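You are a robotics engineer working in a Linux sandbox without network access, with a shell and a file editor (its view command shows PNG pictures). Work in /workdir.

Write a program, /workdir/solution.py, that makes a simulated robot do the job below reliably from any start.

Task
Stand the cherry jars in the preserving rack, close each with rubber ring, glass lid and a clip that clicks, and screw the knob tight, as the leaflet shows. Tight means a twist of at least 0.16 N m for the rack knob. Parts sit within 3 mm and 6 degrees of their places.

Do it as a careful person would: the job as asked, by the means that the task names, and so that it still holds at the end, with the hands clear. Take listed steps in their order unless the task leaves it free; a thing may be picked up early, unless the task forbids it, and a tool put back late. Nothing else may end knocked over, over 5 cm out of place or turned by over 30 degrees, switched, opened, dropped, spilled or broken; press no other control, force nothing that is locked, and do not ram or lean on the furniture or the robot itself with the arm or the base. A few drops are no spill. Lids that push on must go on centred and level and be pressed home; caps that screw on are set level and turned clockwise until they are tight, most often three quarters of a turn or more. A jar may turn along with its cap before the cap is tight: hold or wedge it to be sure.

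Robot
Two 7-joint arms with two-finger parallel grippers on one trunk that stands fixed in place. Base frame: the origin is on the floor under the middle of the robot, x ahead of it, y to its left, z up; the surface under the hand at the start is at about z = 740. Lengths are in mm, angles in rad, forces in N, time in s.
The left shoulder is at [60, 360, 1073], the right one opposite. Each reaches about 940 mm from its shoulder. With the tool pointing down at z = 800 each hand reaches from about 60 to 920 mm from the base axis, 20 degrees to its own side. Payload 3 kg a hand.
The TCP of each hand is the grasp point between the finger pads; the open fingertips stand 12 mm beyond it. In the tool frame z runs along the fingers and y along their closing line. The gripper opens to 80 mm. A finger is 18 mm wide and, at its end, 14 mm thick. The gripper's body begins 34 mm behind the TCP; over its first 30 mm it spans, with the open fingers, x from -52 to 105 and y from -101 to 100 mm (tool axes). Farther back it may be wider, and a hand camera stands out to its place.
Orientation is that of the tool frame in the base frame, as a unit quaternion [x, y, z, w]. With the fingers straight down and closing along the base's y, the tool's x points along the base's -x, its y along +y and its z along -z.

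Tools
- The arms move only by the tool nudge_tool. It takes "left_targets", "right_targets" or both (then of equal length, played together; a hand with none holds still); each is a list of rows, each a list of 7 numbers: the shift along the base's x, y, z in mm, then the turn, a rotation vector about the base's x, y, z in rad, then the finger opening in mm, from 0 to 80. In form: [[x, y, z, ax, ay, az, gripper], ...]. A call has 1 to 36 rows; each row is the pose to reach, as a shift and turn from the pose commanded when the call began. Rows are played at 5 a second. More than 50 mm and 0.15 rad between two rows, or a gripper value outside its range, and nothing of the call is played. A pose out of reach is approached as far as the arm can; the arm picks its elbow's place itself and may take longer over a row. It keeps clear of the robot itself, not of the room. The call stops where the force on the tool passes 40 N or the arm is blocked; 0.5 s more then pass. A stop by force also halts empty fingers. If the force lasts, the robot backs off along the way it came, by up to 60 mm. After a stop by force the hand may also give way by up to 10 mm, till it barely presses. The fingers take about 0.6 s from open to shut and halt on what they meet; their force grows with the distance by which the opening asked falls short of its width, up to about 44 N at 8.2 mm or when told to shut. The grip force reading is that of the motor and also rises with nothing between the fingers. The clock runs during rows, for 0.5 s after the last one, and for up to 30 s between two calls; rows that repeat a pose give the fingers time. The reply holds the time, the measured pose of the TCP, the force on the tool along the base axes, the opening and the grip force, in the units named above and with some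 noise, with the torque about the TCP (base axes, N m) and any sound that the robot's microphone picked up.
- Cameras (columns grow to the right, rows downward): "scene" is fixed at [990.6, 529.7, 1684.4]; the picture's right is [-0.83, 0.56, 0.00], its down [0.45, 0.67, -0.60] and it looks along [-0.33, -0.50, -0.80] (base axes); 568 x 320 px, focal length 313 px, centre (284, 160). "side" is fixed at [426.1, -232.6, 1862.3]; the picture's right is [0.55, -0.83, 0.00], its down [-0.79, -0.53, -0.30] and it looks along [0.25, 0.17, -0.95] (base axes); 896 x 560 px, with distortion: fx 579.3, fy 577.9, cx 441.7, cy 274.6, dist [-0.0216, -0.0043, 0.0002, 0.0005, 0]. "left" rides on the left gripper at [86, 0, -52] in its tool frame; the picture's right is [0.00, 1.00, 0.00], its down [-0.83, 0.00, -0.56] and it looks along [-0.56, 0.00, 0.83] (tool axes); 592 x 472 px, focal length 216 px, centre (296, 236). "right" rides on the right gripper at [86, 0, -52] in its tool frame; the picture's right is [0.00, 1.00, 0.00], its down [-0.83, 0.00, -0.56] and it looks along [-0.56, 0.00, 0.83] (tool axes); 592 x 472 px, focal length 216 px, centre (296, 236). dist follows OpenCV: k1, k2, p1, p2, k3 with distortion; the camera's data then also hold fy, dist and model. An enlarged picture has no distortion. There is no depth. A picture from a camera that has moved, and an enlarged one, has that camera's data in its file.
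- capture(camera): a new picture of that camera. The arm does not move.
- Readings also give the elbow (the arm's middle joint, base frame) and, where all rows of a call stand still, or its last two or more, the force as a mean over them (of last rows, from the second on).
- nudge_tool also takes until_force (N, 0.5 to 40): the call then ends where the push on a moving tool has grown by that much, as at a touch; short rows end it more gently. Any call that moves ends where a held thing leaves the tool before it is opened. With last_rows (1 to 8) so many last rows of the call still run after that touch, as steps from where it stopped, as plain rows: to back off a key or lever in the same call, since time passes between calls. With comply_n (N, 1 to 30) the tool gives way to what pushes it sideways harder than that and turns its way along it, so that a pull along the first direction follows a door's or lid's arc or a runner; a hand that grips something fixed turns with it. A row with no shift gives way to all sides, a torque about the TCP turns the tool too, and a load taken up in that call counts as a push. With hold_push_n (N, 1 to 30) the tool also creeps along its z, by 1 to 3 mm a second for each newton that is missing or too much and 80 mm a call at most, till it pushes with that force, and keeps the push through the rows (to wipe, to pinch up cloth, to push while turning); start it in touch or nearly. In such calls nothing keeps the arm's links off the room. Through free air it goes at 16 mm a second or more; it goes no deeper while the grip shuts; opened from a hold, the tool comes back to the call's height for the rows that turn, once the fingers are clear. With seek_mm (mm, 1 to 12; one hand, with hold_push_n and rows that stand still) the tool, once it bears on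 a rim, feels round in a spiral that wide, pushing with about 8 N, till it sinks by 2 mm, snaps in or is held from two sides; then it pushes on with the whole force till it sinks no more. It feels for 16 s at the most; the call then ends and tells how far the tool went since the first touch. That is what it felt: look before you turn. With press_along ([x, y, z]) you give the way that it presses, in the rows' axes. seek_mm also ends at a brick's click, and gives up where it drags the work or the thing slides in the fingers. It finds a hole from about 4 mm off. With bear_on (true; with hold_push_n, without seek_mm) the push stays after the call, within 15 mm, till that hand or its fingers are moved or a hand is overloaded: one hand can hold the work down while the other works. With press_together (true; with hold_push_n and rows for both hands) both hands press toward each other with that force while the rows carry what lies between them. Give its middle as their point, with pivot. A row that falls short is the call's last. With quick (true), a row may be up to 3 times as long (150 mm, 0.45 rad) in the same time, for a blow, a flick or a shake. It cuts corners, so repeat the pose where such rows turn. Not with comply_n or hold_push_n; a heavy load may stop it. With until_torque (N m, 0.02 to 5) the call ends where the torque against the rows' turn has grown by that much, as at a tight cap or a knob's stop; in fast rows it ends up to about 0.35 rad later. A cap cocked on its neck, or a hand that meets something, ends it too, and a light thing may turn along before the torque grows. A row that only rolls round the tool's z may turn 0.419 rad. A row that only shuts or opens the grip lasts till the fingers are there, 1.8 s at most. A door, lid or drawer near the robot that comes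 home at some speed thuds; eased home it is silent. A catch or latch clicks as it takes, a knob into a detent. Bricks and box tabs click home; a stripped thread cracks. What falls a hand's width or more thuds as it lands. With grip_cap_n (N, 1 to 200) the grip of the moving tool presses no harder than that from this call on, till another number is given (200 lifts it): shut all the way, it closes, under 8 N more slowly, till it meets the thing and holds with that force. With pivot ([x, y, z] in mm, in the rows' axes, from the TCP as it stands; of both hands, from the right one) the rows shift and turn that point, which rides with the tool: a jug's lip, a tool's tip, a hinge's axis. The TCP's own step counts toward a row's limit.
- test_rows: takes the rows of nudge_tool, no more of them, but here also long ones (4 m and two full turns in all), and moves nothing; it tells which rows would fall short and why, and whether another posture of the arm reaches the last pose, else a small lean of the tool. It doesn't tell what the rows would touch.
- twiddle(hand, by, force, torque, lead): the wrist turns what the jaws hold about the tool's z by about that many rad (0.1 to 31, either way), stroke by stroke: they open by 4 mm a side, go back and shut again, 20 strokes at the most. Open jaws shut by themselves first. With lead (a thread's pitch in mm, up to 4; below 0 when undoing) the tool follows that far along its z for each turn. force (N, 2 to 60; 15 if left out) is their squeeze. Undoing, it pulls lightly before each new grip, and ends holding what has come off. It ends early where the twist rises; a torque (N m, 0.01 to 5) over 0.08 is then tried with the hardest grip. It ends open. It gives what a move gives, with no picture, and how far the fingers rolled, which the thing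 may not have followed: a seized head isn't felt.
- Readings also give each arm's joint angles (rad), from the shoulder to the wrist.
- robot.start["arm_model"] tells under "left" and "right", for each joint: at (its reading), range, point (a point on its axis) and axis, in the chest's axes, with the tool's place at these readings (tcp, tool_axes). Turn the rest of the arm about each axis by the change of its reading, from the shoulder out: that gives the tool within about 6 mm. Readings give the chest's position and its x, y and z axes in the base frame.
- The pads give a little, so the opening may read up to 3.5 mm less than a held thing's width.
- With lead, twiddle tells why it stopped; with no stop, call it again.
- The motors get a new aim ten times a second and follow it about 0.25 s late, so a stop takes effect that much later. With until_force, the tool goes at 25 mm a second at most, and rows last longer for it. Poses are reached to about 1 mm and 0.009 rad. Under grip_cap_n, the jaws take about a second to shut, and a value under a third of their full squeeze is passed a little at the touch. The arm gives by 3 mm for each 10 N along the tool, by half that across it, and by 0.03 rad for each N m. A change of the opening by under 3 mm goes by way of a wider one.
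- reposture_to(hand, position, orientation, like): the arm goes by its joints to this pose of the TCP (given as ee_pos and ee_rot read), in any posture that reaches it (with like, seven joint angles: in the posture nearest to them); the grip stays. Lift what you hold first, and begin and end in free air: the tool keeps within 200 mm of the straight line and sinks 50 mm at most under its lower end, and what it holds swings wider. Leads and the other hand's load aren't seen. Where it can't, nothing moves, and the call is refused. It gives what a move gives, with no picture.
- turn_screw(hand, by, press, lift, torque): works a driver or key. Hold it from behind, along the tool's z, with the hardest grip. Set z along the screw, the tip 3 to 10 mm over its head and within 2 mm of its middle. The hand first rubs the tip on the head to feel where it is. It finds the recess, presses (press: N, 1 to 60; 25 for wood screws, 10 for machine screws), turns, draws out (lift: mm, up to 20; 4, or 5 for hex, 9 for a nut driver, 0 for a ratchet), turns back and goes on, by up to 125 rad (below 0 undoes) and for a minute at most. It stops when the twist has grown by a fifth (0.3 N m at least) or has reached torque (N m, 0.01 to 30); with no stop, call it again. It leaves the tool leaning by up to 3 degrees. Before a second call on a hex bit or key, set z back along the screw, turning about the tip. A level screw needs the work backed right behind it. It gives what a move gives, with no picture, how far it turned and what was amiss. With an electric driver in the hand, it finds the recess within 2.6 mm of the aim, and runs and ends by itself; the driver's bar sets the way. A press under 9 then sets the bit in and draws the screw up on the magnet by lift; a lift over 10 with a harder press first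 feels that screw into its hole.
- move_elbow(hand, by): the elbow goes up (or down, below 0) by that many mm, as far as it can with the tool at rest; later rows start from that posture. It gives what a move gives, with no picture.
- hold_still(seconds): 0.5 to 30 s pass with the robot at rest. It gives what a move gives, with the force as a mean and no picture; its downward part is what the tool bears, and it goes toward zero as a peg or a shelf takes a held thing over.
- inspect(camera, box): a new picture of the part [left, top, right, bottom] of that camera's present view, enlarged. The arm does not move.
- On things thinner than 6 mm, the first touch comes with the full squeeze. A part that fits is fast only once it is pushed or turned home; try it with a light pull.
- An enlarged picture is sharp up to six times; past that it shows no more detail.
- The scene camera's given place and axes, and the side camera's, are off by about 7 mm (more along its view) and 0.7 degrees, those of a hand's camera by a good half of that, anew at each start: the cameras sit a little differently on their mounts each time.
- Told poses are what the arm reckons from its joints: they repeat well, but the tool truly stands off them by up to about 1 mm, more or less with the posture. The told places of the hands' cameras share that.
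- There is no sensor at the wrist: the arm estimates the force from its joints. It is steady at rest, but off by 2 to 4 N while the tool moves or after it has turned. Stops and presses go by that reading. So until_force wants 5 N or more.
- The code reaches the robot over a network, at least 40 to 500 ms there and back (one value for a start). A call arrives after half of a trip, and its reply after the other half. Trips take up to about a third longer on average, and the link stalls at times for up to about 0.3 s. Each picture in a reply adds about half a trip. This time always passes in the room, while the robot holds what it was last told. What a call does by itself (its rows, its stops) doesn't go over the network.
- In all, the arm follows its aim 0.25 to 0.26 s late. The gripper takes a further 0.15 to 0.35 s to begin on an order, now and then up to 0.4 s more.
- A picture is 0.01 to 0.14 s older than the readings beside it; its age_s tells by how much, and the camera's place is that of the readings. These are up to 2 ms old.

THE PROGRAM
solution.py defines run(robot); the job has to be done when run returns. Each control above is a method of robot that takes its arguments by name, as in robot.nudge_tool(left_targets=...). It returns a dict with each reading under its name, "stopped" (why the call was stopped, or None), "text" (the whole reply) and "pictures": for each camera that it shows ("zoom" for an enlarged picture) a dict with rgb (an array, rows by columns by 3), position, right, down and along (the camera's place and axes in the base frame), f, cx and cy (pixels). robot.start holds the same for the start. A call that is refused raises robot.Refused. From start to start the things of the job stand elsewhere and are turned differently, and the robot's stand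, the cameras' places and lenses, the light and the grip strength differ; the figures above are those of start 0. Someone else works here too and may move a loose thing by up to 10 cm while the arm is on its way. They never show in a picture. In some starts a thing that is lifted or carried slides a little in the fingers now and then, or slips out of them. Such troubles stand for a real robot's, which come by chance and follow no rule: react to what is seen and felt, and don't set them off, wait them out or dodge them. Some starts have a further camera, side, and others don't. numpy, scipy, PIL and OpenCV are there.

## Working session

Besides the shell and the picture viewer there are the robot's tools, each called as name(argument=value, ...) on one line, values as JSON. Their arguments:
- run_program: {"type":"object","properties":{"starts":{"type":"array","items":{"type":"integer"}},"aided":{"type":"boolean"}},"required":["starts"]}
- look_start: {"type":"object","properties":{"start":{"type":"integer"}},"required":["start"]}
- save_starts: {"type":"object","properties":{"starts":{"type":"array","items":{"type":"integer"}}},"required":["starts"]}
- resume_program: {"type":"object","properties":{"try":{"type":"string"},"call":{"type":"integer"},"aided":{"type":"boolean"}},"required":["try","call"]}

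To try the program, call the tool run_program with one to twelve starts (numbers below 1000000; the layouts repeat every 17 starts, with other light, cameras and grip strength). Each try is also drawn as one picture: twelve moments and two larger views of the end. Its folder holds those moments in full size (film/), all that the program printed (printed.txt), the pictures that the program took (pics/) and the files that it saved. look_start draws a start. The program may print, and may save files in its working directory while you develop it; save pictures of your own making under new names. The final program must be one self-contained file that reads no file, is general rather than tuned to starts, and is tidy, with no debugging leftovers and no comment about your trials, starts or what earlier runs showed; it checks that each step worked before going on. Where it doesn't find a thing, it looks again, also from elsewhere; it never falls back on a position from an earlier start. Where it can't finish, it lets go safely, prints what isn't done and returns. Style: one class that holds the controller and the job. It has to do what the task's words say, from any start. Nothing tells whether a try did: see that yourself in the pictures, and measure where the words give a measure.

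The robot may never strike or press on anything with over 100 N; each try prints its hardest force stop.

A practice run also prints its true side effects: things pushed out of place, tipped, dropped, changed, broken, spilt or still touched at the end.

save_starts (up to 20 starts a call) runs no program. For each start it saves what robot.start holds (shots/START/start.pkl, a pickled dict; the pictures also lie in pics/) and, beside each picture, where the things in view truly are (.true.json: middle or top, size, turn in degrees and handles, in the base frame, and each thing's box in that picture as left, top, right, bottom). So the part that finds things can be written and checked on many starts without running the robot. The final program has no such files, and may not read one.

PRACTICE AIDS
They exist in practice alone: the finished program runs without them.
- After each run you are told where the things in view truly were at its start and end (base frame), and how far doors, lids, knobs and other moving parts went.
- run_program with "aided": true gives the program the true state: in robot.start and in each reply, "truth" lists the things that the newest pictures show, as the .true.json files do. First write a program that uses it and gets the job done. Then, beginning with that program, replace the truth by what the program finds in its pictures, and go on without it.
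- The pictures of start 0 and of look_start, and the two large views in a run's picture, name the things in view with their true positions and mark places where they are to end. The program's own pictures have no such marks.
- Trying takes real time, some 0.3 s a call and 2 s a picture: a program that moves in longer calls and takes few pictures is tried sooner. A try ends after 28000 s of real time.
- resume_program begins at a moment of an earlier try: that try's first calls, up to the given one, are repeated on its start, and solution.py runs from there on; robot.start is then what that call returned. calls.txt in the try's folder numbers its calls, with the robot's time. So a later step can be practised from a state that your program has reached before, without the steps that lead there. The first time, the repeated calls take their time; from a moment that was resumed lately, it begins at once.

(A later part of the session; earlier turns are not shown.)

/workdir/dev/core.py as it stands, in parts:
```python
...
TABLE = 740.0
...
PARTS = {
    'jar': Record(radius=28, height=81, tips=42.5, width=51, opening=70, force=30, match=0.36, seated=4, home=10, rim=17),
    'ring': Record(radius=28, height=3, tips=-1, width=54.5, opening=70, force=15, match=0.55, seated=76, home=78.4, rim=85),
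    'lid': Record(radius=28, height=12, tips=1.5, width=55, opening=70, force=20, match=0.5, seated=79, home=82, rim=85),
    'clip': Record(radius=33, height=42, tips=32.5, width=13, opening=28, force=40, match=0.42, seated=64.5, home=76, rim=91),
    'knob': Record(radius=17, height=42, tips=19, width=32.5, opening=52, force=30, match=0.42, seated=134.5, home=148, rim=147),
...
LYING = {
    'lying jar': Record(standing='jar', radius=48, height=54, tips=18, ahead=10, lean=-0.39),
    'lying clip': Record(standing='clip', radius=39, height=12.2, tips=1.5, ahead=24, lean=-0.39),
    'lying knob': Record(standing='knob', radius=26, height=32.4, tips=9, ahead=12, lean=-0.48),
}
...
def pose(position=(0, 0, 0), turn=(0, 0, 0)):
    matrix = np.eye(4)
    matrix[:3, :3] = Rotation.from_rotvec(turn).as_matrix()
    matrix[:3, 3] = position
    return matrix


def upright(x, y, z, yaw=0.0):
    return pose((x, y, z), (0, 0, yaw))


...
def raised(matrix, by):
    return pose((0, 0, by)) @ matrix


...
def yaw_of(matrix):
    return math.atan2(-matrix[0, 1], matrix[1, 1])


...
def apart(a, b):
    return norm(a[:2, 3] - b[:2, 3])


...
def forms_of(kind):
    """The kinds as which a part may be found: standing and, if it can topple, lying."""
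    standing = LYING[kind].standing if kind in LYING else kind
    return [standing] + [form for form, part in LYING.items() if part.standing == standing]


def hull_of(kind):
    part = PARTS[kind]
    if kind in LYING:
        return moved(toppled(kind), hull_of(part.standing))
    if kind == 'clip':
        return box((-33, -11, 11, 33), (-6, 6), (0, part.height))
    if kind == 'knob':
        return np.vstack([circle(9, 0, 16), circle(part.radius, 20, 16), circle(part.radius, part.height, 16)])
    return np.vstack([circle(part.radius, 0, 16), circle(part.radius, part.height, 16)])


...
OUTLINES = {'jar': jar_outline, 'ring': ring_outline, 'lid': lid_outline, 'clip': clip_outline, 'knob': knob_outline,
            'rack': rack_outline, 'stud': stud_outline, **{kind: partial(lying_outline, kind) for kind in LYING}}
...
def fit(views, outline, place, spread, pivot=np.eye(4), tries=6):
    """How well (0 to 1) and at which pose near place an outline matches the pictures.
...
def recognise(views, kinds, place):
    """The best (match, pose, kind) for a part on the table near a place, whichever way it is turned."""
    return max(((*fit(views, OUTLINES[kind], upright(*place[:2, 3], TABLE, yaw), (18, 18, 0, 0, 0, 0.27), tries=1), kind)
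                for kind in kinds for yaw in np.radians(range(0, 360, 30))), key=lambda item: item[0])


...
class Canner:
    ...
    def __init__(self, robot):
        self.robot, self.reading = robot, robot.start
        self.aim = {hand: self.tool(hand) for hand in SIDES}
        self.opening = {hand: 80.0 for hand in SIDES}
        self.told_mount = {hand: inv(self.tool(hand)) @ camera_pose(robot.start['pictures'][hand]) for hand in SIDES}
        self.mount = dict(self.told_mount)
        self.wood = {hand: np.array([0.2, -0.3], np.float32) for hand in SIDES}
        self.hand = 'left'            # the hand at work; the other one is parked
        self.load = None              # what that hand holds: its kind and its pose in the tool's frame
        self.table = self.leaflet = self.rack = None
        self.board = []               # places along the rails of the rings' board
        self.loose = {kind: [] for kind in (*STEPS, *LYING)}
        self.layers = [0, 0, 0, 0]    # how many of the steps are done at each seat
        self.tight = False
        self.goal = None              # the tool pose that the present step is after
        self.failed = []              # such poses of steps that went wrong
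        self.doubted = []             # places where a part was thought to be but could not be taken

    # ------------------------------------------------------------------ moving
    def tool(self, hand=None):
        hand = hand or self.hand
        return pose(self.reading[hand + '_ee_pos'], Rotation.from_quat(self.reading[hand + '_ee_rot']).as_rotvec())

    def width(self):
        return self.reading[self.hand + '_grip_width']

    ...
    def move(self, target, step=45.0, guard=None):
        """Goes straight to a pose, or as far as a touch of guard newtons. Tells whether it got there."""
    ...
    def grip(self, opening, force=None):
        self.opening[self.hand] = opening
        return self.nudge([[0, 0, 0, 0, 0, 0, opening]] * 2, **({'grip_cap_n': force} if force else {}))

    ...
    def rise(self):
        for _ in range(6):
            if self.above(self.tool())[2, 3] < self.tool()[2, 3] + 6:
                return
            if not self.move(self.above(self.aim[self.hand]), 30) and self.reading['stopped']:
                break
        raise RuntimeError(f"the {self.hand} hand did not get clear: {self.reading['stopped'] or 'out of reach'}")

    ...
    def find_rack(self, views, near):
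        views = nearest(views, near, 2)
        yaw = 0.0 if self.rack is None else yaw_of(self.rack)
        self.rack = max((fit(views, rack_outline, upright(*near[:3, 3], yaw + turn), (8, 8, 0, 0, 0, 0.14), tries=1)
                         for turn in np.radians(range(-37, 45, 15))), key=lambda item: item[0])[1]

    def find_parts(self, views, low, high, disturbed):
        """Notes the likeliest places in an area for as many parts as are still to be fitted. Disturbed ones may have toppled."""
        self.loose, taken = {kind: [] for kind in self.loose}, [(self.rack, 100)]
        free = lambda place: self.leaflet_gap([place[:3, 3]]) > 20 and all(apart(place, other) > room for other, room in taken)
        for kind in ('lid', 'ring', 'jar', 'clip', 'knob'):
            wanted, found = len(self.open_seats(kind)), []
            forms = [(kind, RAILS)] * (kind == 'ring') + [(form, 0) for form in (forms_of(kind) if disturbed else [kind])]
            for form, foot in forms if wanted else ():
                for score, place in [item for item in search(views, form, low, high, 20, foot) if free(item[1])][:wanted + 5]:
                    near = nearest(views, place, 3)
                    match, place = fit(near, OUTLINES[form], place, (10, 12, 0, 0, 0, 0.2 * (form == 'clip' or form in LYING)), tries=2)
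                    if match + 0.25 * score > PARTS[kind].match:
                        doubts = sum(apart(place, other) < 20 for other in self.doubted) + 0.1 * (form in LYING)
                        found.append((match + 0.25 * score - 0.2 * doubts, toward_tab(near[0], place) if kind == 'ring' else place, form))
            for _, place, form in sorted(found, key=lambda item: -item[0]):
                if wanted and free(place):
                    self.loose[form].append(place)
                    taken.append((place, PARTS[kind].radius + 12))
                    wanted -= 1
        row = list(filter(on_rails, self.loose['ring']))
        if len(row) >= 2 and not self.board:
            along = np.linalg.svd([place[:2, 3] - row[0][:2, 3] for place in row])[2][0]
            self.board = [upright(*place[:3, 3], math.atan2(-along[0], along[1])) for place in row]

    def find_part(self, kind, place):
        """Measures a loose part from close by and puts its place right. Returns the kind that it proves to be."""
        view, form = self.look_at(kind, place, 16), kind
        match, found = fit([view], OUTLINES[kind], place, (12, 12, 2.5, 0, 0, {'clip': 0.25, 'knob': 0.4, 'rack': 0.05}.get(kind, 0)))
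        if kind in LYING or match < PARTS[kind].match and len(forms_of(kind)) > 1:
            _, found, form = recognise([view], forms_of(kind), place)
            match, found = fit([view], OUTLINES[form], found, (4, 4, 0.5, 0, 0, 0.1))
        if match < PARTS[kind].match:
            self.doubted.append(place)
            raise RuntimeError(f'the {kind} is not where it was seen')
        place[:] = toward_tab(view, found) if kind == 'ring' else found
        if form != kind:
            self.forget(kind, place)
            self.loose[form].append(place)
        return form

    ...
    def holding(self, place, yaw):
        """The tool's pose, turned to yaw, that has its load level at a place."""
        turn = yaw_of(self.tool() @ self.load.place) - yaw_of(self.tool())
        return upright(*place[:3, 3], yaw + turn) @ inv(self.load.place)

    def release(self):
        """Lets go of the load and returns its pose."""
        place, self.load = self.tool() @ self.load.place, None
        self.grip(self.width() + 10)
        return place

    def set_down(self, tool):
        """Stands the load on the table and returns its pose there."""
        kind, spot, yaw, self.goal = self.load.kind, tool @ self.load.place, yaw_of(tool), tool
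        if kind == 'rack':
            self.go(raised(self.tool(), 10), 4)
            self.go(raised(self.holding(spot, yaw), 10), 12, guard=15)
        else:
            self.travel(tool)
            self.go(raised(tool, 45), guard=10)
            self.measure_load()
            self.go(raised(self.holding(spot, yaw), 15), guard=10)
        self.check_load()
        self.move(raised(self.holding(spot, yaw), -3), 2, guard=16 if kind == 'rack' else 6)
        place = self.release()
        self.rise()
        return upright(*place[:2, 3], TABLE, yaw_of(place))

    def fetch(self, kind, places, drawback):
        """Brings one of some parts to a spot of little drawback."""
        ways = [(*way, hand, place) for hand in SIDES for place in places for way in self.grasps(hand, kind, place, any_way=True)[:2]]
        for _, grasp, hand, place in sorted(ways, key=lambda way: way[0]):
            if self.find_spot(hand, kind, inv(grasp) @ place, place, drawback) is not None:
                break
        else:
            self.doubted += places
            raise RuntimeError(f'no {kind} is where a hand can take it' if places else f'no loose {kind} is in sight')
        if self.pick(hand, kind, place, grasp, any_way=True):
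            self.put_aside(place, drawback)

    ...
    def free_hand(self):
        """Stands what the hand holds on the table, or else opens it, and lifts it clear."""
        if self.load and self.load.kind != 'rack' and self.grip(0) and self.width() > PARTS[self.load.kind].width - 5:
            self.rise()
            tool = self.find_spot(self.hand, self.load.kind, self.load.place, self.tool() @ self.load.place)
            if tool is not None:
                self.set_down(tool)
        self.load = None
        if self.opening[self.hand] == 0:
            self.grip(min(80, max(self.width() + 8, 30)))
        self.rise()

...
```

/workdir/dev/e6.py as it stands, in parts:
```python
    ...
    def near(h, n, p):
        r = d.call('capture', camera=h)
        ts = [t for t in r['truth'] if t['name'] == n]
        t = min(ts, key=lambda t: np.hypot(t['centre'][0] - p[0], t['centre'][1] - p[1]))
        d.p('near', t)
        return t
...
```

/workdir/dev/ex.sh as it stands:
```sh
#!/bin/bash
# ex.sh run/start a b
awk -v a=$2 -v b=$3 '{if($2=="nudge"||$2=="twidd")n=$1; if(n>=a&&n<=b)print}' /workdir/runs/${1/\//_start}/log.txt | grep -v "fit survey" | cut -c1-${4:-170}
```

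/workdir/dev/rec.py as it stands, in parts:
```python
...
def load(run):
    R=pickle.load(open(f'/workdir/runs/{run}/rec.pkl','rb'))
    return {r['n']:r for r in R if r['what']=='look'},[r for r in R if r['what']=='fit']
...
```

```bash
cd /workdir/dev; python3 - <<'E'
s=open('job.py').read()
def rep(a,b):
    global s
    assert s.count(a)==1,(s.count(a),a)
    s=s.replace(a,b)
rep("""        self.doubted = []             # places where a part was thought to be but could not be taken
""","""        self.doubted = []             # kinds and places of parts that seemed to be there but could not be taken
""")
rep("""        self.rack = max((fit(views, rack_outline, upright(*near[:3, 3], yaw + turn), (8, 8, 0, 0, 0, 0.14), tries=1)
                         for turn in np.radians(range(-37, 45, 15))), key=lambda item: item[0])[1]
""","""        match, rack = max((fit(views, rack_outline, upright(*near[:3, 3], yaw + turn), (8, 8, 0, 0, 0, 0.14), tries=1)
                           for turn in np.radians(range(-37, 45, 15))), key=lambda item: item[0])
        if match < PARTS['rack'].match:
            raise RuntimeError('the rack is not in sight')
        self.rack = rack
""")
rep("""                        doubts = sum(apart(place, other) < 20 for other in self.doubted) + 0.1 * (form in LYING)
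""","""                        doubts = sum(other == form and apart(place, there) < 20 for other, there in self.doubted) + 0.1 * (form in LYING)
""")
rep("""        match, found = fit([view], OUTLINES[kind], place, (12, 12, 2.5, 0, 0, {'clip': 0.25, 'knob': 0.4, 'rack': 0.05}.get(kind, 0)))
        if kind in LYING or match < PARTS[kind].match and len(forms_of(kind)) > 1:
            _, found, form = recognise([view], forms_of(kind), place)
            match, found = fit([view], OUTLINES[form], found, (4, 4, 0.5, 0, 0, 0.1))
        if match < PARTS[kind].match:
            self.doubted.append(place)
""","""        if kind in LYING:
            _, found, form = recognise([view], forms_of(kind), place)
            match, found = fit([view], OUTLINES[form], found, (4, 4, 0.5, 0, 0, 0.1))
        else:
            match, found = fit([view], OUTLINES[kind], place, (12, 12, 2.5, 0, 0, {'clip': 0.25, 'knob': 0.4, 'rack': 0.05}.get(kind, 0)))
        if match < PARTS[form].match:
            self.doubted.append((kind, place))
""")
rep("""            self.doubted += places
""","""            self.doubted += [(kind, place) for place in places]
""")
rep("""        place, self.load = self.tool() @ self.load.place, None
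        self.grip(self.width() + 10)
        return place
""","""        kind, place, self.load = self.load.kind, self.tool() @ self.load.place, None
        self.grip(self.width() + (30 if kind == 'rack' else 10))      # the rack's post has a collar to pass
        return place

    def let_down(self, spot):
        \"\"\"Lowers the load till the table bears it, lets go of it and returns its pose there.\"\"\"
        depth, touch = (7, 16) if self.load.kind == 'rack' else (3, 6)
        self.move(self.holding(upright(*spot[:2, 3], TABLE - depth), yaw_of(self.aim[self.hand])), 2, guard=touch)
        place = self.release()
        self.rise()
        return upright(*place[:2, 3], TABLE, yaw_of(place))
""")
rep("""        \"\"\"Stands the load on the table and returns its pose there.\"\"\"
        kind, spot, yaw, self.goal = self.load.kind, tool @ self.load.place, yaw_of(tool), tool
        if kind == 'rack':
""","""        \"\"\"Carries the load to where it stands on the table with the tool at this pose. Returns its pose there.\"\"\"
        spot, yaw, self.goal = tool @ self.load.place, yaw_of(tool), tool
        if self.load.kind == 'rack':
""")
rep("""        self.move(raised(self.holding(spot, yaw), -3), 2, guard=16 if kind == 'rack' else 6)
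        place = self.release()
        self.rise()
        return upright(*place[:2, 3], TABLE, yaw_of(place))
""","""        return self.let_down(spot)
""")
rep("""        if self.load and self.load.kind != 'rack' and self.grip(0) and self.width() > PARTS[self.load.kind].width - 5:
""","""        if self.load and self.load.kind == 'rack':
            self.let_down(self.tool() @ self.load.place)
        elif self.load and self.grip(0) and self.width() > PARTS[self.load.kind].width - 5:
""")
open('job.py','w').write(s)
s=open('head.py').read()
rep("force=30, match=0.36, seated=4","force=30, match=0.4, seated=4")
rep("'lying jar': Record(standing='jar', radius=48, height=54, tips=18, ahead=10, lean=-0.39)","'lying jar': Record(standing='jar', radius=48, height=54, tips=18, ahead=10, lean=-0.39, match=0.36)")
open('head.py','w').write(s)
E
cat head.py job.py > core.py; cat core.py hooks.py > ../solution.py; python3 -c "import core"; ./ex.sh 014/55 280 300 150
```

```text
    280 nudge 708.1 l [687.0, 246.2, 798.7] F [0.1, 0.3, 1.1] w 28.1 0.1 J-0.5 
    281 nudge 711.3 l [687.2, 245.6, 785.2] F [0.9, -0.3, 1.8] w 27.7 0.0 J-0.5 
    282 nudge 713.1 l [687.2, 245.6, 785.1] F [0.7, -0.1, 0.5] w 14.8 25.0 J-0.5 
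put_on clip 3
    283 nudge 715.5 l [687.0, 245.6, 960.3] F [0.1, 0.6, -0.5] w 14.8 25.1 J-0.7 
    284 nudge 718.6 l [648.6, -24.5, 959.4] F [1.0, -0.2, -0.2] w 0.0 19.7 J-0.1 stopped in row 11 (left hand): the held thing left the tool; the comm
SETBACK 284 the left hand did not get to its goal: stopped in row 11 (left hand): the held thing left the tool; the commanded pose is now the measured
free_hand
    285 nudge 720.0 l [650.1, -21.1, 959.4] F [1.0, 0.6, -1.0] w 0.0 19.8 J-0.1 
    286 nudge 721.8 l [650.1, -21.1, 959.4] F [0.9, 0.7, -0.9] w 29.9 0.1 J-0.1 
survey 1
    287 nudge 725.5 l [507.7, 464.5, 1150.4] F [0.4, 2.3, -1.4] w 29.9 0.0 J-0.2 
    289 nudge 728.6 l [647.8, 262.1, 1149.7] F [0.5, 2.7, -0.5] w 29.9 0.0 J-0.2 
    291 nudge 731.8 l [487.2, 71.2, 1149.9] F [1.0, 3.3, -0.6] w 29.9 0.0 J-0.2 
    293 nudge 736.2 l [449.8, 560.6, 1150.0] F [0.9, 3.0, -1.4] w 29.9 0.0 J0.0 
    294 nudge 738.1 r [507.3, -399.5, 1149.3] F [1.1, 2.3, -0.7] w 65.2 0.0 J0.1 
    296 nudge 741.4 r [646.6, -199.9, 1150.3] F [0.4, 1.2, -1.9] w 65.2 0.0 J0.1 
    298 nudge 744.7 r [486.9, -9.9, 1149.9] F [1.3, 1.6, -0.7] w 65.2 0.1 J0.2 
  table [734.  -99.4 740. ] y0.0 t0.0 leaflet [846. -72. 740.] y2.0 t0.0 rack [592.5 -77.  740. ] y-4.1 t0.0
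   jar
   ring
   lid
   clip [661.2  90.4 740. ] y30.6 t0.0 [455.1 277.2 740. ] y91.1 t0.0 [568.5 230.9 740. ] y47.1 t0.0
   knob [ 744.4 -464.6  740. ] y-0.0 t0.0
pick right clip [455.1 277.2 740. ] y91.1 t0.0 [455.1 277.2 784.5] y1.1 t0.0
    300 nudge 762.9 r [454.9, 276.7, 926.5] F [-1.3, 0.9, -0.4] w 28.1 0.1 J0.6 
```

run_program(starts=[69,86,103,64,65,66,67,68,70,71,72,73])

```text
start 69: the program ran to its end; ended at 1222 s after 445 calls; force stops 0; side effects: none; picture: runs/019_start69/film.png
truly, at the start (base frame, mm): preserving rack middle [804.0, -71.0, 813.0], turned -67.0 degrees; small cherry jar middle [908.0, 297.0, 780.0], turned 97.0 degrees; rubber jar ring middle [565.0, -188.0, 757.0], turned -11.0 degrees; glass jar lid middle [897.0, -365.0, 746.0], turned 165.0 degrees; small cherry jar middle [644.0, 128.0, 780.0], turned -180.0 degrees; rubber jar ring middle [563.0, -261.0, 757.0], turned 9.0 degrees; glass jar lid middle [873.0, -271.0, 746.0], turned 49.0 degrees; small cherry jar middle [695.0, 306.0, 780.0], turned 77.0 degrees; rubber jar ring middle [562.0, -337.0, 757.0], turned 4.0 degrees; glass jar lid middle [622.0, 9.0, 746.0], turned -13.0 degrees; small cherry jar middle [592.0, 226.0, 780.0], turned -130.0 degrees; rubber jar ring middle [560.0, -413.0, 757.0], turned -16.0 degrees; glass jar lid middle [727.0, -301.0, 746.0], turned -67.0 degrees; spring clip middle [512.0, 287.0, 761.0], turned 127.0 degrees; spring clip middle [853.0, 201.0, 761.0], turned -74.0 degrees; spring clip middle [612.0, 395.0, 761.0], turned 83.0 degrees
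truly, at the end (base frame, mm): preserving rack middle [729.0, -94.0, 813.0], turned -67.0 degrees; small cherry jar middle [705.0, -154.0, 784.0], turned 59.0 degrees; rubber jar ring middle [674.0, -72.0, 817.0], turned -10.0 degrees; glass jar lid middle [669.0, -71.0, 825.0], turned -141.0 degrees; small cherry jar middle [789.0, -118.0, 784.0], turned 134.0 degrees; rubber jar ring middle [792.0, -114.0, 817.0], turned 51.0 degrees; glass jar lid middle [705.0, -155.0, 825.0], turned -5.0 degrees; small cherry jar middle [669.0, -71.0, 784.0], turned 110.0 degrees; rubber jar ring middle [751.0, -39.0, 817.0], turned -126.0 degrees; glass jar lid middle [753.0, -35.0, 825.0], turned 30.0 degrees; small cherry jar middle [753.0, -34.0, 784.0], turned 133.0 degrees; rubber jar ring middle [710.0, -156.0, 817.0], turned -13.0 degrees; glass jar lid middle [790.0, -118.0, 825.0], turned -54.0 degrees; spring clip middle [789.0, -118.0, 826.0], turned 113.0 degrees; spring clip middle [705.0, -154.0, 826.0], turned -67.0 degrees; spring clip middle [669.0, -71.0, 826.0], turned 114.0 degrees
setback 250 the lid is not where it was seen

start 86: the program ran to its end; ended at 1098 s after 424 calls; force stops 0; side effects: none; picture: runs/019_start86/film.png
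truly, at the start (base frame, mm): preserving rack middle [804.0, -71.0, 813.0], turned -67.0 degrees; small cherry jar middle [908.0, 297.0, 780.0], turned 97.0 degrees; rubber jar ring middle [565.0, -188.0, 757.0], turned -11.0 degrees; glass jar lid middle [897.0, -365.0, 746.0], turned 165.0 degrees; small cherry jar middle [644.0, 128.0, 780.0], turned -180.0 degrees; rubber jar ring middle [563.0, -261.0, 757.0], turned 9.0 degrees; glass jar lid middle [873.0, -271.0, 746.0], turned 49.0 degrees; small cherry jar middle [695.0, 306.0, 780.0], turned 77.0 degrees; rubber jar ring middle [562.0, -337.0, 757.0], turned 4.0 degrees; glass jar lid middle [622.0, 9.0, 746.0], turned -13.0 degrees; small cherry jar middle [592.0, 226.0, 780.0], turned -130.0 degrees; rubber jar ring middle [560.0, -413.0, 757.0], turned -16.0 degrees; glass jar lid middle [727.0, -301.0, 746.0], turned -67.0 degrees; spring clip middle [512.0, 287.0, 761.0], turned 127.0 degrees; spring clip middle [853.0, 201.0, 761.0], turned -74.0 degrees; spring clip middle [612.0, 395.0, 761.0], turned 83.0 degrees
truly, at the end (base frame, mm): preserving rack middle [730.0, -89.0, 813.0], turned -67.0 degrees; small cherry jar middle [706.0, -150.0, 784.0], turned 60.0 degrees; rubber jar ring middle [675.0, -66.0, 817.0], turned -9.0 degrees; glass jar lid middle [671.0, -64.0, 825.0], turned -132.0 degrees; small cherry jar middle [790.0, -113.0, 784.0], turned 133.0 degrees; rubber jar ring middle [789.0, -117.0, 817.0], turned -126.0 degrees; glass jar lid middle [707.0, -151.0, 825.0], turned 92.0 degrees; small cherry jar middle [670.0, -65.0, 784.0], turned 100.0 degrees; rubber jar ring middle [752.0, -32.0, 817.0], turned -125.0 degrees; glass jar lid middle [755.0, -28.0, 825.0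], turned 31.0 degrees; small cherry jar middle [754.0, -28.0, 784.0], turned 133.0 degrees; rubber jar ring middle [711.0, -151.0, 817.0], turned -11.0 degrees; glass jar lid middle [791.0, -113.0, 825.0], turned -54.0 degrees; spring clip middle [790.0, -113.0, 826.0], turned 113.0 degrees; spring clip middle [706.0, -150.0, 826.0], turned -67.0 degrees; spring clip middle [670.0, -65.0, 826.0], turned 114.0 degrees

start 103: the program ran to its end; ended at 1221 s after 442 calls; force stops 0; side effects: none; picture: runs/019_start103/film.png
truly, at the start (base frame, mm): preserving rack middle [804.0, -71.0, 813.0], turned -67.0 degrees; small cherry jar middle [908.0, 297.0, 780.0], turned 97.0 degrees; rubber jar ring middle [565.0, -188.0, 757.0], turned -11.0 degrees; glass jar lid middle [897.0, -365.0, 746.0], turned 165.0 degrees; small cherry jar middle [644.0, 128.0, 780.0], turned -180.0 degrees; rubber jar ring middle [563.0, -261.0, 757.0], turned 9.0 degrees; glass jar lid middle [873.0, -271.0, 746.0], turned 49.0 degrees; small cherry jar middle [695.0, 306.0, 780.0], turned 77.0 degrees; rubber jar ring middle [562.0, -337.0, 757.0], turned 4.0 degrees; glass jar lid middle [622.0, 9.0, 746.0], turned -13.0 degrees; small cherry jar middle [592.0, 226.0, 780.0], turned -130.0 degrees; rubber jar ring middle [560.0, -413.0, 757.0], turned -16.0 degrees; glass jar lid middle [727.0, -301.0, 746.0], turned -67.0 degrees; spring clip middle [512.0, 287.0, 761.0], turned 127.0 degrees; spring clip middle [853.0, 201.0, 761.0], turned -74.0 degrees; spring clip middle [612.0, 395.0, 761.0], turned 83.0 degrees
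truly, at the end (base frame, mm): preserving rack middle [747.0, -108.0, 813.0], turned -67.0 degrees; small cherry jar middle [723.0, -168.0, 784.0], turned 61.0 degrees; rubber jar ring middle [691.0, -86.0, 817.0], turned -9.0 degrees; glass jar lid middle [686.0, -85.0, 825.0], turned -142.0 degrees; small cherry jar middle [808.0, -133.0, 784.0], turned 134.0 degrees; rubber jar ring middle [806.0, -136.0, 817.0], turned -124.0 degrees; glass jar lid middle [724.0, -169.0, 825.0], turned 72.0 degrees; small cherry jar middle [686.0, -85.0, 784.0], turned 100.0 degrees; rubber jar ring middle [769.0, -52.0, 817.0], turned -126.0 degrees; glass jar lid middle [772.0, -48.0, 825.0], turned 21.0 degrees; small cherry jar middle [771.0, -47.0, 784.0], turned 133.0 degrees; rubber jar ring middle [729.0, -169.0, 817.0], turned -13.0 degrees; glass jar lid middle [808.0, -132.0, 825.0], turned -14.0 degrees; spring clip middle [808.0, -133.0, 826.0], turned 113.0 degrees; spring clip middle [723.0, -168.0, 826.0], turned -67.0 degrees; spring clip middle [686.0, -85.0, 826.0], turned 113.0 degrees

start 64: the program ran to its end; ended at 1055 s after 382 calls; force stops 0; side effects: none; picture: runs/019_start64/film.png
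truly, at the start (base frame, mm): preserving rack middle [673.0, -14.0, 813.0], turned -92.0 degrees; small cherry jar middle [749.0, 201.0, 780.0], turned -64.0 degrees; rubber jar ring middle [547.0, -203.0, 757.0], turned -16.0 degrees; glass jar lid middle [660.0, -275.0, 746.0], turned 63.0 degrees; small cherry jar middle [701.0, 321.0, 780.0], turned 150.0 degrees; rubber jar ring middle [539.0, -276.0, 757.0], turned 4.0 degrees; glass jar lid middle [751.0, -218.0, 746.0], turned -66.0 degrees; small cherry jar middle [653.0, 151.0, 780.0], turned -53.0 degrees; rubber jar ring middle [532.0, -351.0, 757.0], turned -1.0 degrees; glass jar lid middle [649.0, -166.0, 746.0], turned -91.0 degrees; small cherry jar middle [543.0, 189.0, 780.0], turned 91.0 degrees; rubber jar ring middle [524.0, -427.0, 757.0], turned -21.0 degrees; glass jar lid middle [787.0, -399.0, 746.0], turned 14.0 degrees; spring clip middle [584.0, 318.0, 761.0], turned 14.0 degrees; spring clip middle [500.0, 114.0, 761.0], turned 46.0 degrees; spring clip middle [501.0, 39.0, 761.0], turned 170.0 degrees
truly, at the end (base frame, mm): preserving rack middle [673.0, -15.0, 813.0], turned -92.0 degrees; small cherry jar middle [720.0, 30.0, 784.0], turned -46.0 degrees; rubber jar ring middle [629.0, -60.0, 817.0], turned -29.0 degrees; glass jar lid middle [720.0, 30.0, 825.0], turned 50.0 degrees; small cherry jar middle [718.0, -61.0, 784.0], turned 58.0 degrees; rubber jar ring middle [722.0, -59.0, 817.0], turned 32.0 degrees; glass jar lid middle [718.0, -61.0, 825.0], turned -77.0 degrees; small cherry jar middle [629.0, 33.0, 784.0], turned -35.0 degrees; rubber jar ring middle [725.0, 32.0, 817.0], turned 27.0 degrees; glass jar lid middle [625.0, -58.0, 825.0], turned -155.0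 degrees; small cherry jar middle [625.0, -58.0, 784.0], turned 69.0 degrees; rubber jar ring middle [626.0, 36.0, 817.0], turned 142.0 degrees; glass jar lid middle [629.0, 34.0, 825.0], turned 12.0 degrees; spring clip middle [718.0, -61.0, 826.0], turned 88.0 degrees; spring clip middle [629.0, 33.0, 826.0], turned 88.0 degrees; spring clip middle [625.0, -58.0, 826.0], turned 88.0 degrees

start 65: the program ran to its end; ended at 1028 s after 377 calls; force stops 0; side effects: none; picture: runs/019_start65/film.png
truly, at the start (base frame, mm): preserving rack middle [534.0, 23.0, 813.0], turned 15.0 degrees; small cherry jar middle [349.0, 170.0, 780.0], turned -74.0 degrees; rubber jar ring middle [371.0, -232.0, 757.0], turned -9.0 degrees; glass jar lid middle [650.0, -162.0, 746.0], turned -55.0 degrees; small cherry jar middle [650.0, 208.0, 780.0], turned -101.0 degrees; rubber jar ring middle [372.0, -305.0, 757.0], turned 11.0 degrees; glass jar lid middle [495.0, -194.0, 746.0], turned 87.0 degrees; small cherry jar middle [340.0, 76.0, 780.0], turned 68.0 degrees; rubber jar ring middle [374.0, -380.0, 757.0], turned 6.0 degrees; glass jar lid middle [607.0, -282.0, 746.0], turned 180.0 degrees; small cherry jar middle [471.0, 340.0, 780.0], turned -164.0 degrees; rubber jar ring middle [375.0, -457.0, 757.0], turned -14.0 degrees; glass jar lid middle [473.0, -388.0, 746.0], turned -113.0 degrees; spring clip middle [446.0, 182.0, 761.0], turned -159.0 degrees; spring clip middle [472.0, 252.0, 761.0], turned -54.0 degrees; spring clip middle [339.0, 474.0, 761.0], turned 120.0 degrees
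truly, at the end (base frame, mm): preserving rack middle [534.0, 23.0, 813.0], turned 15.0 degrees; small cherry jar middle [501.0, -33.0, 784.0], turned 1.0 degrees; rubber jar ring middle [595.0, -13.0, 817.0], turned -16.0 degrees; glass jar lid middle [591.0, -11.0, 825.0], turned -60.0 degrees; small cherry jar middle [590.0, -11.0, 784.0], turned -167.0 degrees; rubber jar ring middle [482.0, 59.0, 817.0], turned 48.0 degrees; glass jar lid middle [479.0, 56.0, 825.0], turned 52.0 degrees; small cherry jar middle [478.0, 56.0, 784.0], turned 44.0 degrees; rubber jar ring middle [571.0, 82.0, 817.0], turned 48.0 degrees; glass jar lid middle [568.0, 78.0, 825.0], turned 175.0 degrees; small cherry jar middle [567.0, 79.0, 784.0], turned 92.0 degrees; rubber jar ring middle [497.0, -31.0, 817.0], turned 160.0 degrees; glass jar lid middle [500.0, -33.0, 825.0], turned -117.0 degrees; spring clip middle [501.0, -33.0, 826.0], turned -75.0 degrees; spring clip middle [478.0, 56.0, 826.0], turned -75.0 degrees; spring clip middle [590.0, -11.0, 826.0], turned 105.0 degrees

start 66: the program ran to its end; ended at 1224 s after 439 calls; force stops 0; side effects: none; picture: runs/019_start66/film.png
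truly, at the start (base frame, mm): preserving rack middle [495.0, 69.0, 813.0], turned -82.0 degrees; small cherry jar middle [614.0, 337.0, 780.0], turned 97.0 degrees; rubber jar ring middle [377.0, -125.0, 757.0], turned -9.0 degrees; glass jar lid middle [632.0, -153.0, 746.0], turned 15.0 degrees; small cherry jar middle [715.0, 289.0, 780.0], turned 98.0 degrees; rubber jar ring middle [379.0, -198.0, 757.0], turned 11.0 degrees; glass jar lid middle [523.0, -361.0, 746.0], turned 30.0 degrees; small cherry jar middle [445.0, 257.0, 780.0], turned -120.0 degrees; rubber jar ring middle [380.0, -274.0, 757.0], turned 6.0 degrees; glass jar lid middle [684.0, 21.0, 746.0], turned -110.0 degrees; small cherry jar middle [668.0, 179.0, 780.0], turned -159.0 degrees; rubber jar ring middle [382.0, -350.0, 757.0], turned -14.0 degrees; glass jar lid middle [513.0, -135.0, 746.0], turned -136.0 degrees; spring clip middle [381.0, 451.0, 761.0], turned 97.0 degrees; spring clip middle [424.0, 349.0, 761.0], turned 91.0 degrees; spring clip middle [341.0, 252.0, 761.0], turned 128.0 degrees
truly, at the end (base frame, mm): preserving rack middle [495.0, 69.0, 813.0], turned -82.0 degrees; small cherry jar middle [548.0, 29.0, 784.0], turned 106.0 degrees; rubber jar ring middle [540.0, 119.0, 817.0], turned -26.0 degrees; glass jar lid middle [632.0, -153.0, 746.0], turned 15.0 degrees; small cherry jar middle [535.0, 120.0, 784.0], turned 6.0 degrees; rubber jar ring middle [552.0, 32.0, 817.0], turned 41.0 degrees; glass jar lid middle [523.0, -361.0, 746.0], turned 30.0 degrees; small cherry jar middle [444.0, 108.0, 784.0], turned -92.0 degrees; rubber jar ring middle [380.0, -274.0, 757.0], turned 6.0 degrees; glass jar lid middle [684.0, 21.0, 746.0], turned -110.0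 degrees; small cherry jar middle [457.0, 17.0, 784.0], turned -132.0 degrees; rubber jar ring middle [382.0, -350.0, 757.0], turned -14.0 degrees; glass jar lid middle [513.0, -135.0, 746.0], turned -136.0 degrees; spring clip middle [381.0, 451.0, 761.0], turned 97.0 degrees; spring clip middle [424.0, 349.0, 761.0], turned 91.0 degrees; spring clip middle [341.0, 252.0, 761.0], turned 128.0 degrees
Not done:
2 x ring, 4 x lid, 4 x clip, 1 x knob

start 67: the program ran to its end; ended at 1506 s after 624 calls; force stops 0; side effects: none; picture: runs/019_start67/film.png
truly, at the start (base frame, mm): preserving rack middle [668.0, -50.0, 813.0], turned -90.0 degrees; small cherry jar middle [700.0, 162.0, 780.0], turned -128.0 degrees; rubber jar ring middle [557.0, -283.0, 757.0], turned -15.0 degrees; glass jar lid middle [697.0, -232.0, 746.0], turned -50.0 degrees; small cherry jar middle [830.0, 38.0, 780.0], turned -64.0 degrees; rubber jar ring middle [551.0, -356.0, 757.0], turned 5.0 degrees; glass jar lid middle [823.0, -153.0, 746.0], turned -146.0 degrees; small cherry jar middle [658.0, 352.0, 780.0], turned -155.0 degrees; rubber jar ring middle [545.0, -431.0, 757.0], turned 0.0 degrees; glass jar lid middle [722.0, -333.0, 746.0], turned -177.0 degrees; small cherry jar middle [516.0, 52.0, 780.0], turned -21.0 degrees; rubber jar ring middle [538.0, -507.0, 757.0], turned -20.0 degrees; glass jar lid middle [664.0, -523.0, 746.0], turned 2.0 degrees; spring clip middle [569.0, 208.0, 761.0], turned 61.0 degrees; spring clip middle [792.0, 154.0, 761.0], turned 162.0 degrees; spring clip middle [880.0, 177.0, 761.0], turned 58.0 degrees
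truly, at the end (base frame, mm): preserving rack middle [668.0, -50.0, 813.0], turned -90.0 degrees; small cherry jar middle [622.0, -3.0, 784.0], turned -109.0 degrees; rubber jar ring middle [619.0, -1.0, 817.0], turned 149.0 degrees; glass jar lid middle [622.0, -2.0, 825.0], turned -82.0 degrees; small cherry jar middle [622.0, -95.0, 784.0], turned -35.0 degrees; rubber jar ring middle [719.0, -1.0, 817.0], turned 33.0 degrees; glass jar lid middle [623.0, -95.0, 825.0], turned 81.0 degrees; small cherry jar middle [715.0, -4.0, 784.0], turned 115.0 degrees; rubber jar ring middle [627.0, -92.0, 817.0], turned 30.0 degrees; glass jar lid middle [715.0, -3.0, 825.0], turned -169.0 degrees; small cherry jar middle [715.0, -96.0, 784.0], turned -61.0 degrees; rubber jar ring middle [712.0, -94.0, 817.0], turned 142.0 degrees; glass jar lid middle [715.0, -96.0, 825.0], turned 21.0 degrees; spring clip middle [715.0, -96.0, 826.0], turned 90.0 degrees; spring clip middle [622.0, -3.0, 826.0], turned 90.0 degrees; spring clip middle [622.0, -95.0, 826.0], turned 90.0 degrees
setback 267 the right hand did not get clear: stopped in row 7 (right hand): the held thing left the tool; the commanded p
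setback 395 the right hand did not get clear: stopped in row 7 (right hand): the held thing left the tool; the commanded p
setback 420 the lying knob is not where it was seen
setback 440 the knob is not where it was seen
setback 463 the lying knob is not where it was seen
setback 479 no lying knob is where a hand can take it
setback 492 no lying knob is where a hand can take it
setback 510 the knob is not where it was seen
setback 524 no knob is where a hand can take it
setback 537 no lying knob is where a hand can take it
setback 551 no lying knob is where a hand can take it
setback 566 no lying knob is where a hand can take it
setback 579 no knob is where a hand can take it
setback 599 the lying knob is not where it was seen
setback 618 the knob is not where it was seen
Not done:
1 x knob
the knob is not where it was seen

start 68: the program ran to its end; ended at 1054 s after 396 calls; force stops 0; side effects: none; picture: runs/019_start68/film.png
truly, at the start (base frame, mm): preserving rack middle [697.0, 10.0, 813.0], turned -91.0 degrees; small cherry jar middle [534.0, 75.0, 780.0], turned -2.0 degrees; rubber jar ring middle [554.0, -222.0, 757.0], turned -13.0 degrees; glass jar lid middle [883.0, -150.0, 746.0], turned -10.0 degrees; small cherry jar middle [774.0, 397.0, 780.0], turned 148.0 degrees; rubber jar ring middle [550.0, -296.0, 757.0], turned 7.0 degrees; glass jar lid middle [666.0, -482.0, 746.0], turned -80.0 degrees; small cherry jar middle [627.0, 491.0, 780.0], turned 169.0 degrees; rubber jar ring middle [545.0, -371.0, 757.0], turned 2.0 degrees; glass jar lid middle [846.0, -319.0, 746.0], turned 149.0 degrees; small cherry jar middle [817.0, 266.0, 780.0], turned 169.0 degrees; rubber jar ring middle [541.0, -447.0, 757.0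], turned -18.0 degrees; glass jar lid middle [688.0, -305.0, 746.0], turned -59.0 degrees; spring clip middle [529.0, -57.0, 761.0], turned 132.0 degrees; spring clip middle [713.0, 189.0, 761.0], turned -170.0 degrees; spring clip middle [841.0, 158.0, 761.0], turned -120.0 degrees
truly, at the end (base frame, mm): preserving rack middle [697.0, 10.0, 813.0], turned -91.0 degrees; small cherry jar middle [651.0, -34.0, 784.0], turned 26.0 degrees; rubber jar ring middle [749.0, 52.0, 817.0], turned -33.0 degrees; glass jar lid middle [745.0, 53.0, 825.0], turned 9.0 degrees; small cherry jar middle [743.0, -36.0, 784.0], turned 67.0 degrees; rubber jar ring middle [747.0, -33.0, 817.0], turned 33.0 degrees; glass jar lid middle [743.0, -36.0, 825.0], turned -71.0 degrees; small cherry jar middle [745.0, 55.0, 784.0], turned 157.0 degrees; rubber jar ring middle [655.0, -31.0, 817.0], turned 30.0 degrees; glass jar lid middle [654.0, 59.0, 825.0], turned 148.0 degrees; small cherry jar middle [653.0, 58.0, 784.0], turned 176.0 degrees; rubber jar ring middle [650.0, 61.0, 817.0], turned 143.0 degrees; glass jar lid middle [651.0, -33.0, 825.0], turned -70.0 degrees; spring clip middle [651.0, -34.0, 826.0], turned 90.0 degrees; spring clip middle [653.0, 58.0, 826.0], turned -90.0 degrees; spring clip middle [745.0, 55.0, 826.0], turned -90.0 degrees

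start 70: the program ran to its end; ended at 1069 s after 411 calls; force stops 0; side effects: none; picture: runs/019_start70/film.png
truly, at the start (base frame, mm): preserving rack middle [449.0, -79.0, 813.0], turned 77.0 degrees; small cherry jar middle [672.0, 85.0, 780.0], turned 60.0 degrees; rubber jar ring middle [435.0, -299.0, 757.0], turned -8.0 degrees; glass jar lid middle [571.0, -384.0, 746.0], turned 105.0 degrees; small cherry jar middle [393.0, 387.0, 780.0], turned -120.0 degrees; rubber jar ring middle [437.0, -373.0, 757.0], turned 12.0 degrees; glass jar lid middle [756.0, -424.0, 746.0], turned 137.0 degrees; small cherry jar middle [721.0, -89.0, 780.0], turned -99.0 degrees; rubber jar ring middle [440.0, -448.0, 757.0], turned 7.0 degrees; glass jar lid middle [624.0, -222.0, 746.0], turned -83.0 degrees; small cherry jar middle [489.0, 104.0, 780.0], turned 65.0 degrees; rubber jar ring middle [443.0, -525.0, 757.0], turned -13.0 degrees; glass jar lid middle [636.0, -470.0, 746.0], turned -96.0 degrees; spring clip middle [622.0, -10.0, 761.0], turned -5.0 degrees; spring clip middle [472.0, 291.0, 761.0], turned 117.0 degrees; spring clip middle [715.0, 195.0, 761.0], turned 26.0 degrees
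truly, at the end (base frame, mm): preserving rack middle [449.0, -79.0, 813.0], turned 77.0 degrees; small cherry jar middle [394.0, -114.0, 784.0], turned 96.0 degrees; rubber jar ring middle [392.0, -111.0, 817.0], turned 136.0 degrees; glass jar lid middle [483.0, -134.0, 825.0], turned -179.0 degrees; small cherry jar middle [505.0, -45.0, 784.0], turned -133.0 degrees; rubber jar ring middle [488.0, -132.0, 817.0], turned 19.0 degrees; glass jar lid middle [394.0, -113.0, 825.0], turned -137.0 degrees; small cherry jar middle [483.0, -134.0, 784.0], turned -42.0 degrees; rubber jar ring middle [419.0, -23.0, 817.0], turned 17.0 degrees; glass jar lid middle [415.0, -24.0, 825.0], turned -17.0 degrees; small cherry jar middle [415.0, -25.0, 784.0], turned 1.0 degrees; rubber jar ring middle [502.0, -41.0, 817.0], turned 130.0 degrees; glass jar lid middle [505.0, -45.0, 825.0], turned -10.0 degrees; spring clip middle [394.0, -114.0, 826.0], turned -102.0 degrees; spring clip middle [483.0, -134.0, 826.0], turned 78.0 degrees; spring clip middle [505.0, -45.0, 826.0], turned 76.0 degrees
setback 287 the left hand did not get to its goal: stopped in row 9 (left hand): the held thing left the tool; the command

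start 71: the program ran to its end; ended at 1072 s after 398 calls; force stops 0; side effects: none; picture: runs/019_start71/film.png
truly, at the start (base frame, mm): preserving rack middle [581.0, 3.0, 813.0], turned -93.0 degrees; small cherry jar middle [527.0, 185.0, 780.0], turned 39.0 degrees; rubber jar ring middle [424.0, -135.0, 757.0], turned -10.0 degrees; glass jar lid middle [574.0, -285.0, 746.0], turned 85.0 degrees; small cherry jar middle [679.0, 221.0, 780.0], turned -164.0 degrees; rubber jar ring middle [423.0, -209.0, 757.0], turned 10.0 degrees; glass jar lid middle [754.0, -146.0, 746.0], turned -10.0 degrees; small cherry jar middle [741.0, 26.0, 780.0], turned 60.0 degrees; rubber jar ring middle [423.0, -284.0, 757.0], turned 5.0 degrees; glass jar lid middle [519.0, -444.0, 746.0], turned -27.0 degrees; small cherry jar middle [411.0, 501.0, 780.0], turned 56.0 degrees; rubber jar ring middle [422.0, -360.0, 757.0], turned -15.0 degrees; glass jar lid middle [716.0, -260.0, 746.0], turned -38.0 degrees; spring clip middle [386.0, 20.0, 761.0], turned -92.0 degrees; spring clip middle [447.0, 185.0, 761.0], turned -101.0 degrees; spring clip middle [702.0, 383.0, 761.0], turned -18.0 degrees
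truly, at the end (base frame, mm): preserving rack middle [581.0, 3.0, 813.0], turned -93.0 degrees; small cherry jar middle [533.0, -41.0, 784.0], turned 55.0 degrees; rubber jar ring middle [536.0, -43.0, 817.0], turned -38.0 degrees; glass jar lid middle [540.0, 52.0, 825.0], turned 71.0 degrees; small cherry jar middle [625.0, -45.0, 784.0], turned 113.0 degrees; rubber jar ring middle [629.0, -43.0, 817.0], turned 29.0 degrees; glass jar lid middle [532.0, -41.0, 825.0], turned -33.0 degrees; small cherry jar middle [539.0, 52.0, 784.0], turned 87.0 degrees; rubber jar ring middle [543.0, 54.0, 817.0], turned 28.0 degrees; glass jar lid middle [631.0, 48.0, 825.0], turned -21.0 degrees; small cherry jar middle [630.0, 47.0, 784.0], turned 27.0 degrees; rubber jar ring middle [627.0, 51.0, 817.0], turned 141.0 degrees; glass jar lid middle [626.0, -45.0, 825.0], turned -52.0 degrees; spring clip middle [533.0, -41.0, 826.0], turned -94.0 degrees; spring clip middle [539.0, 52.0, 826.0], turned -94.0 degrees; spring clip middle [625.0, -45.0, 826.0], turned -94.0 degrees

start 72: the program ran to its end; ended at 987 s after 373 calls; force stops 0; side effects: none; picture: runs/019_start72/film.png
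truly, at the start (base frame, mm): preserving rack middle [594.0, -78.0, 813.0], turned -95.0 degrees; small cherry jar middle [796.0, 169.0, 780.0], turned 73.0 degrees; rubber jar ring middle [508.0, -284.0, 757.0], turned -10.0 degrees; glass jar lid middle [750.0, -323.0, 746.0], turned -137.0 degrees; small cherry jar middle [647.0, 97.0, 780.0], turned 11.0 degrees; rubber jar ring middle [508.0, -358.0, 757.0], turned 10.0 degrees; glass jar lid middle [782.0, -196.0, 746.0], turned -3.0 degrees; small cherry jar middle [431.0, -14.0, 780.0], turned -114.0 degrees; rubber jar ring middle [508.0, -433.0, 757.0], turned 5.0 degrees; glass jar lid middle [653.0, -248.0, 746.0], turned -76.0 degrees; small cherry jar middle [503.0, 129.0, 780.0], turned -57.0 degrees; rubber jar ring middle [508.0, -509.0, 757.0], turned -15.0 degrees; glass jar lid middle [659.0, -498.0, 746.0], turned -145.0 degrees; spring clip middle [686.0, 245.0, 761.0], turned -5.0 degrees; spring clip middle [572.0, 232.0, 761.0], turned -134.0 degrees; spring clip middle [458.0, 279.0, 761.0], turned 92.0 degrees
truly, at the end (base frame, mm): preserving rack middle [594.0, -78.0, 813.0], turned -95.0 degrees; small cherry jar middle [644.0, -36.0, 784.0], turned -12.0 degrees; rubber jar ring middle [543.0, -116.0, 817.0], turned 141.0 degrees; glass jar lid middle [637.0, -126.0, 825.0], turned -141.0 degrees; small cherry jar middle [545.0, -120.0, 784.0], turned 45.0 degrees; rubber jar ring middle [641.0, -123.0, 817.0], turned 29.0 degrees; glass jar lid middle [645.0, -35.0, 825.0], turned -17.0 degrees; small cherry jar middle [553.0, -27.0, 784.0], turned -68.0 degrees; rubber jar ring middle [557.0, -25.0, 817.0], turned 25.0 degrees; glass jar lid middle [546.0, -119.0, 825.0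], turned -131.0 degrees; small cherry jar middle [636.0, -127.0, 784.0], turned -122.0 degrees; rubber jar ring middle [642.0, -32.0, 817.0], turned 139.0 degrees; glass jar lid middle [553.0, -26.0, 825.0], turned -153.0 degrees; spring clip middle [636.0, -127.0, 826.0], turned 85.0 degrees; spring clip middle [545.0, -120.0, 826.0], turned -95.0 degrees; spring clip middle [553.0, -27.0, 826.0], turned 85.0 degrees
setback 188 the lid is not where it was seen

start 73: the program ran to its end; ended at 1058 s after 392 calls; force stops 0; side effects: none; picture: runs/019_start73/film.png
truly, at the start (base frame, mm): preserving rack middle [523.0, 4.0, 813.0], turned -83.0 degrees; small cherry jar middle [591.0, 287.0, 780.0], turned -79.0 degrees; rubber jar ring middle [383.0, -174.0, 757.0], turned -15.0 degrees; glass jar lid middle [701.0, 54.0, 746.0], turned -35.0 degrees; small cherry jar middle [491.0, 421.0, 780.0], turned -19.0 degrees; rubber jar ring middle [377.0, -247.0, 757.0], turned 5.0 degrees; glass jar lid middle [484.0, -174.0, 746.0], turned -177.0 degrees; small cherry jar middle [427.0, 235.0, 780.0], turned 132.0 degrees; rubber jar ring middle [370.0, -322.0, 757.0], turned 0.0 degrees; glass jar lid middle [627.0, -246.0, 746.0], turned -141.0 degrees; small cherry jar middle [338.0, 315.0, 780.0], turned -99.0 degrees; rubber jar ring middle [363.0, -398.0, 757.0], turned -20.0 degrees; glass jar lid middle [568.0, -339.0, 746.0], turned -39.0 degrees; spring clip middle [613.0, 192.0, 761.0], turned -76.0 degrees; spring clip middle [456.0, 325.0, 761.0], turned 41.0 degrees; spring clip middle [633.0, 391.0, 761.0], turned -157.0 degrees
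truly, at the end (base frame, mm): preserving rack middle [523.0, 3.0, 813.0], turned -83.0 degrees; small cherry jar middle [574.0, -36.0, 784.0], turned -52.0 degrees; rubber jar ring middle [475.0, 41.0, 817.0], turned -27.0 degrees; glass jar lid middle [471.0, 43.0, 825.0], turned -58.0 degrees; small cherry jar middle [563.0, 55.0, 784.0], turned -83.0 degrees; rubber jar ring middle [567.0, 59.0, 817.0], turned 39.0 degrees; glass jar lid middle [483.0, -48.0, 825.0], turned 149.0 degrees; small cherry jar middle [472.0, 43.0, 784.0], turned 82.0 degrees; rubber jar ring middle [486.0, -45.0, 817.0], turned 38.0 degrees; glass jar lid middle [575.0, -35.0, 825.0], turned -145.0 degrees; small cherry jar middle [482.0, -47.0, 784.0], turned 178.0 degrees; rubber jar ring middle [571.0, -33.0, 817.0], turned 151.0 degrees; glass jar lid middle [563.0, 56.0, 825.0], turned -32.0 degrees; spring clip middle [472.0, 43.0, 826.0], turned -84.0 degrees; spring clip middle [563.0, 55.0, 826.0], turned 96.0 degrees; spring clip middle [482.0, -47.0, 826.0], turned -83.0 degrees
setback 28 the jar is not where it was seen
setback 87 the fingers met something on their way round the jar
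```

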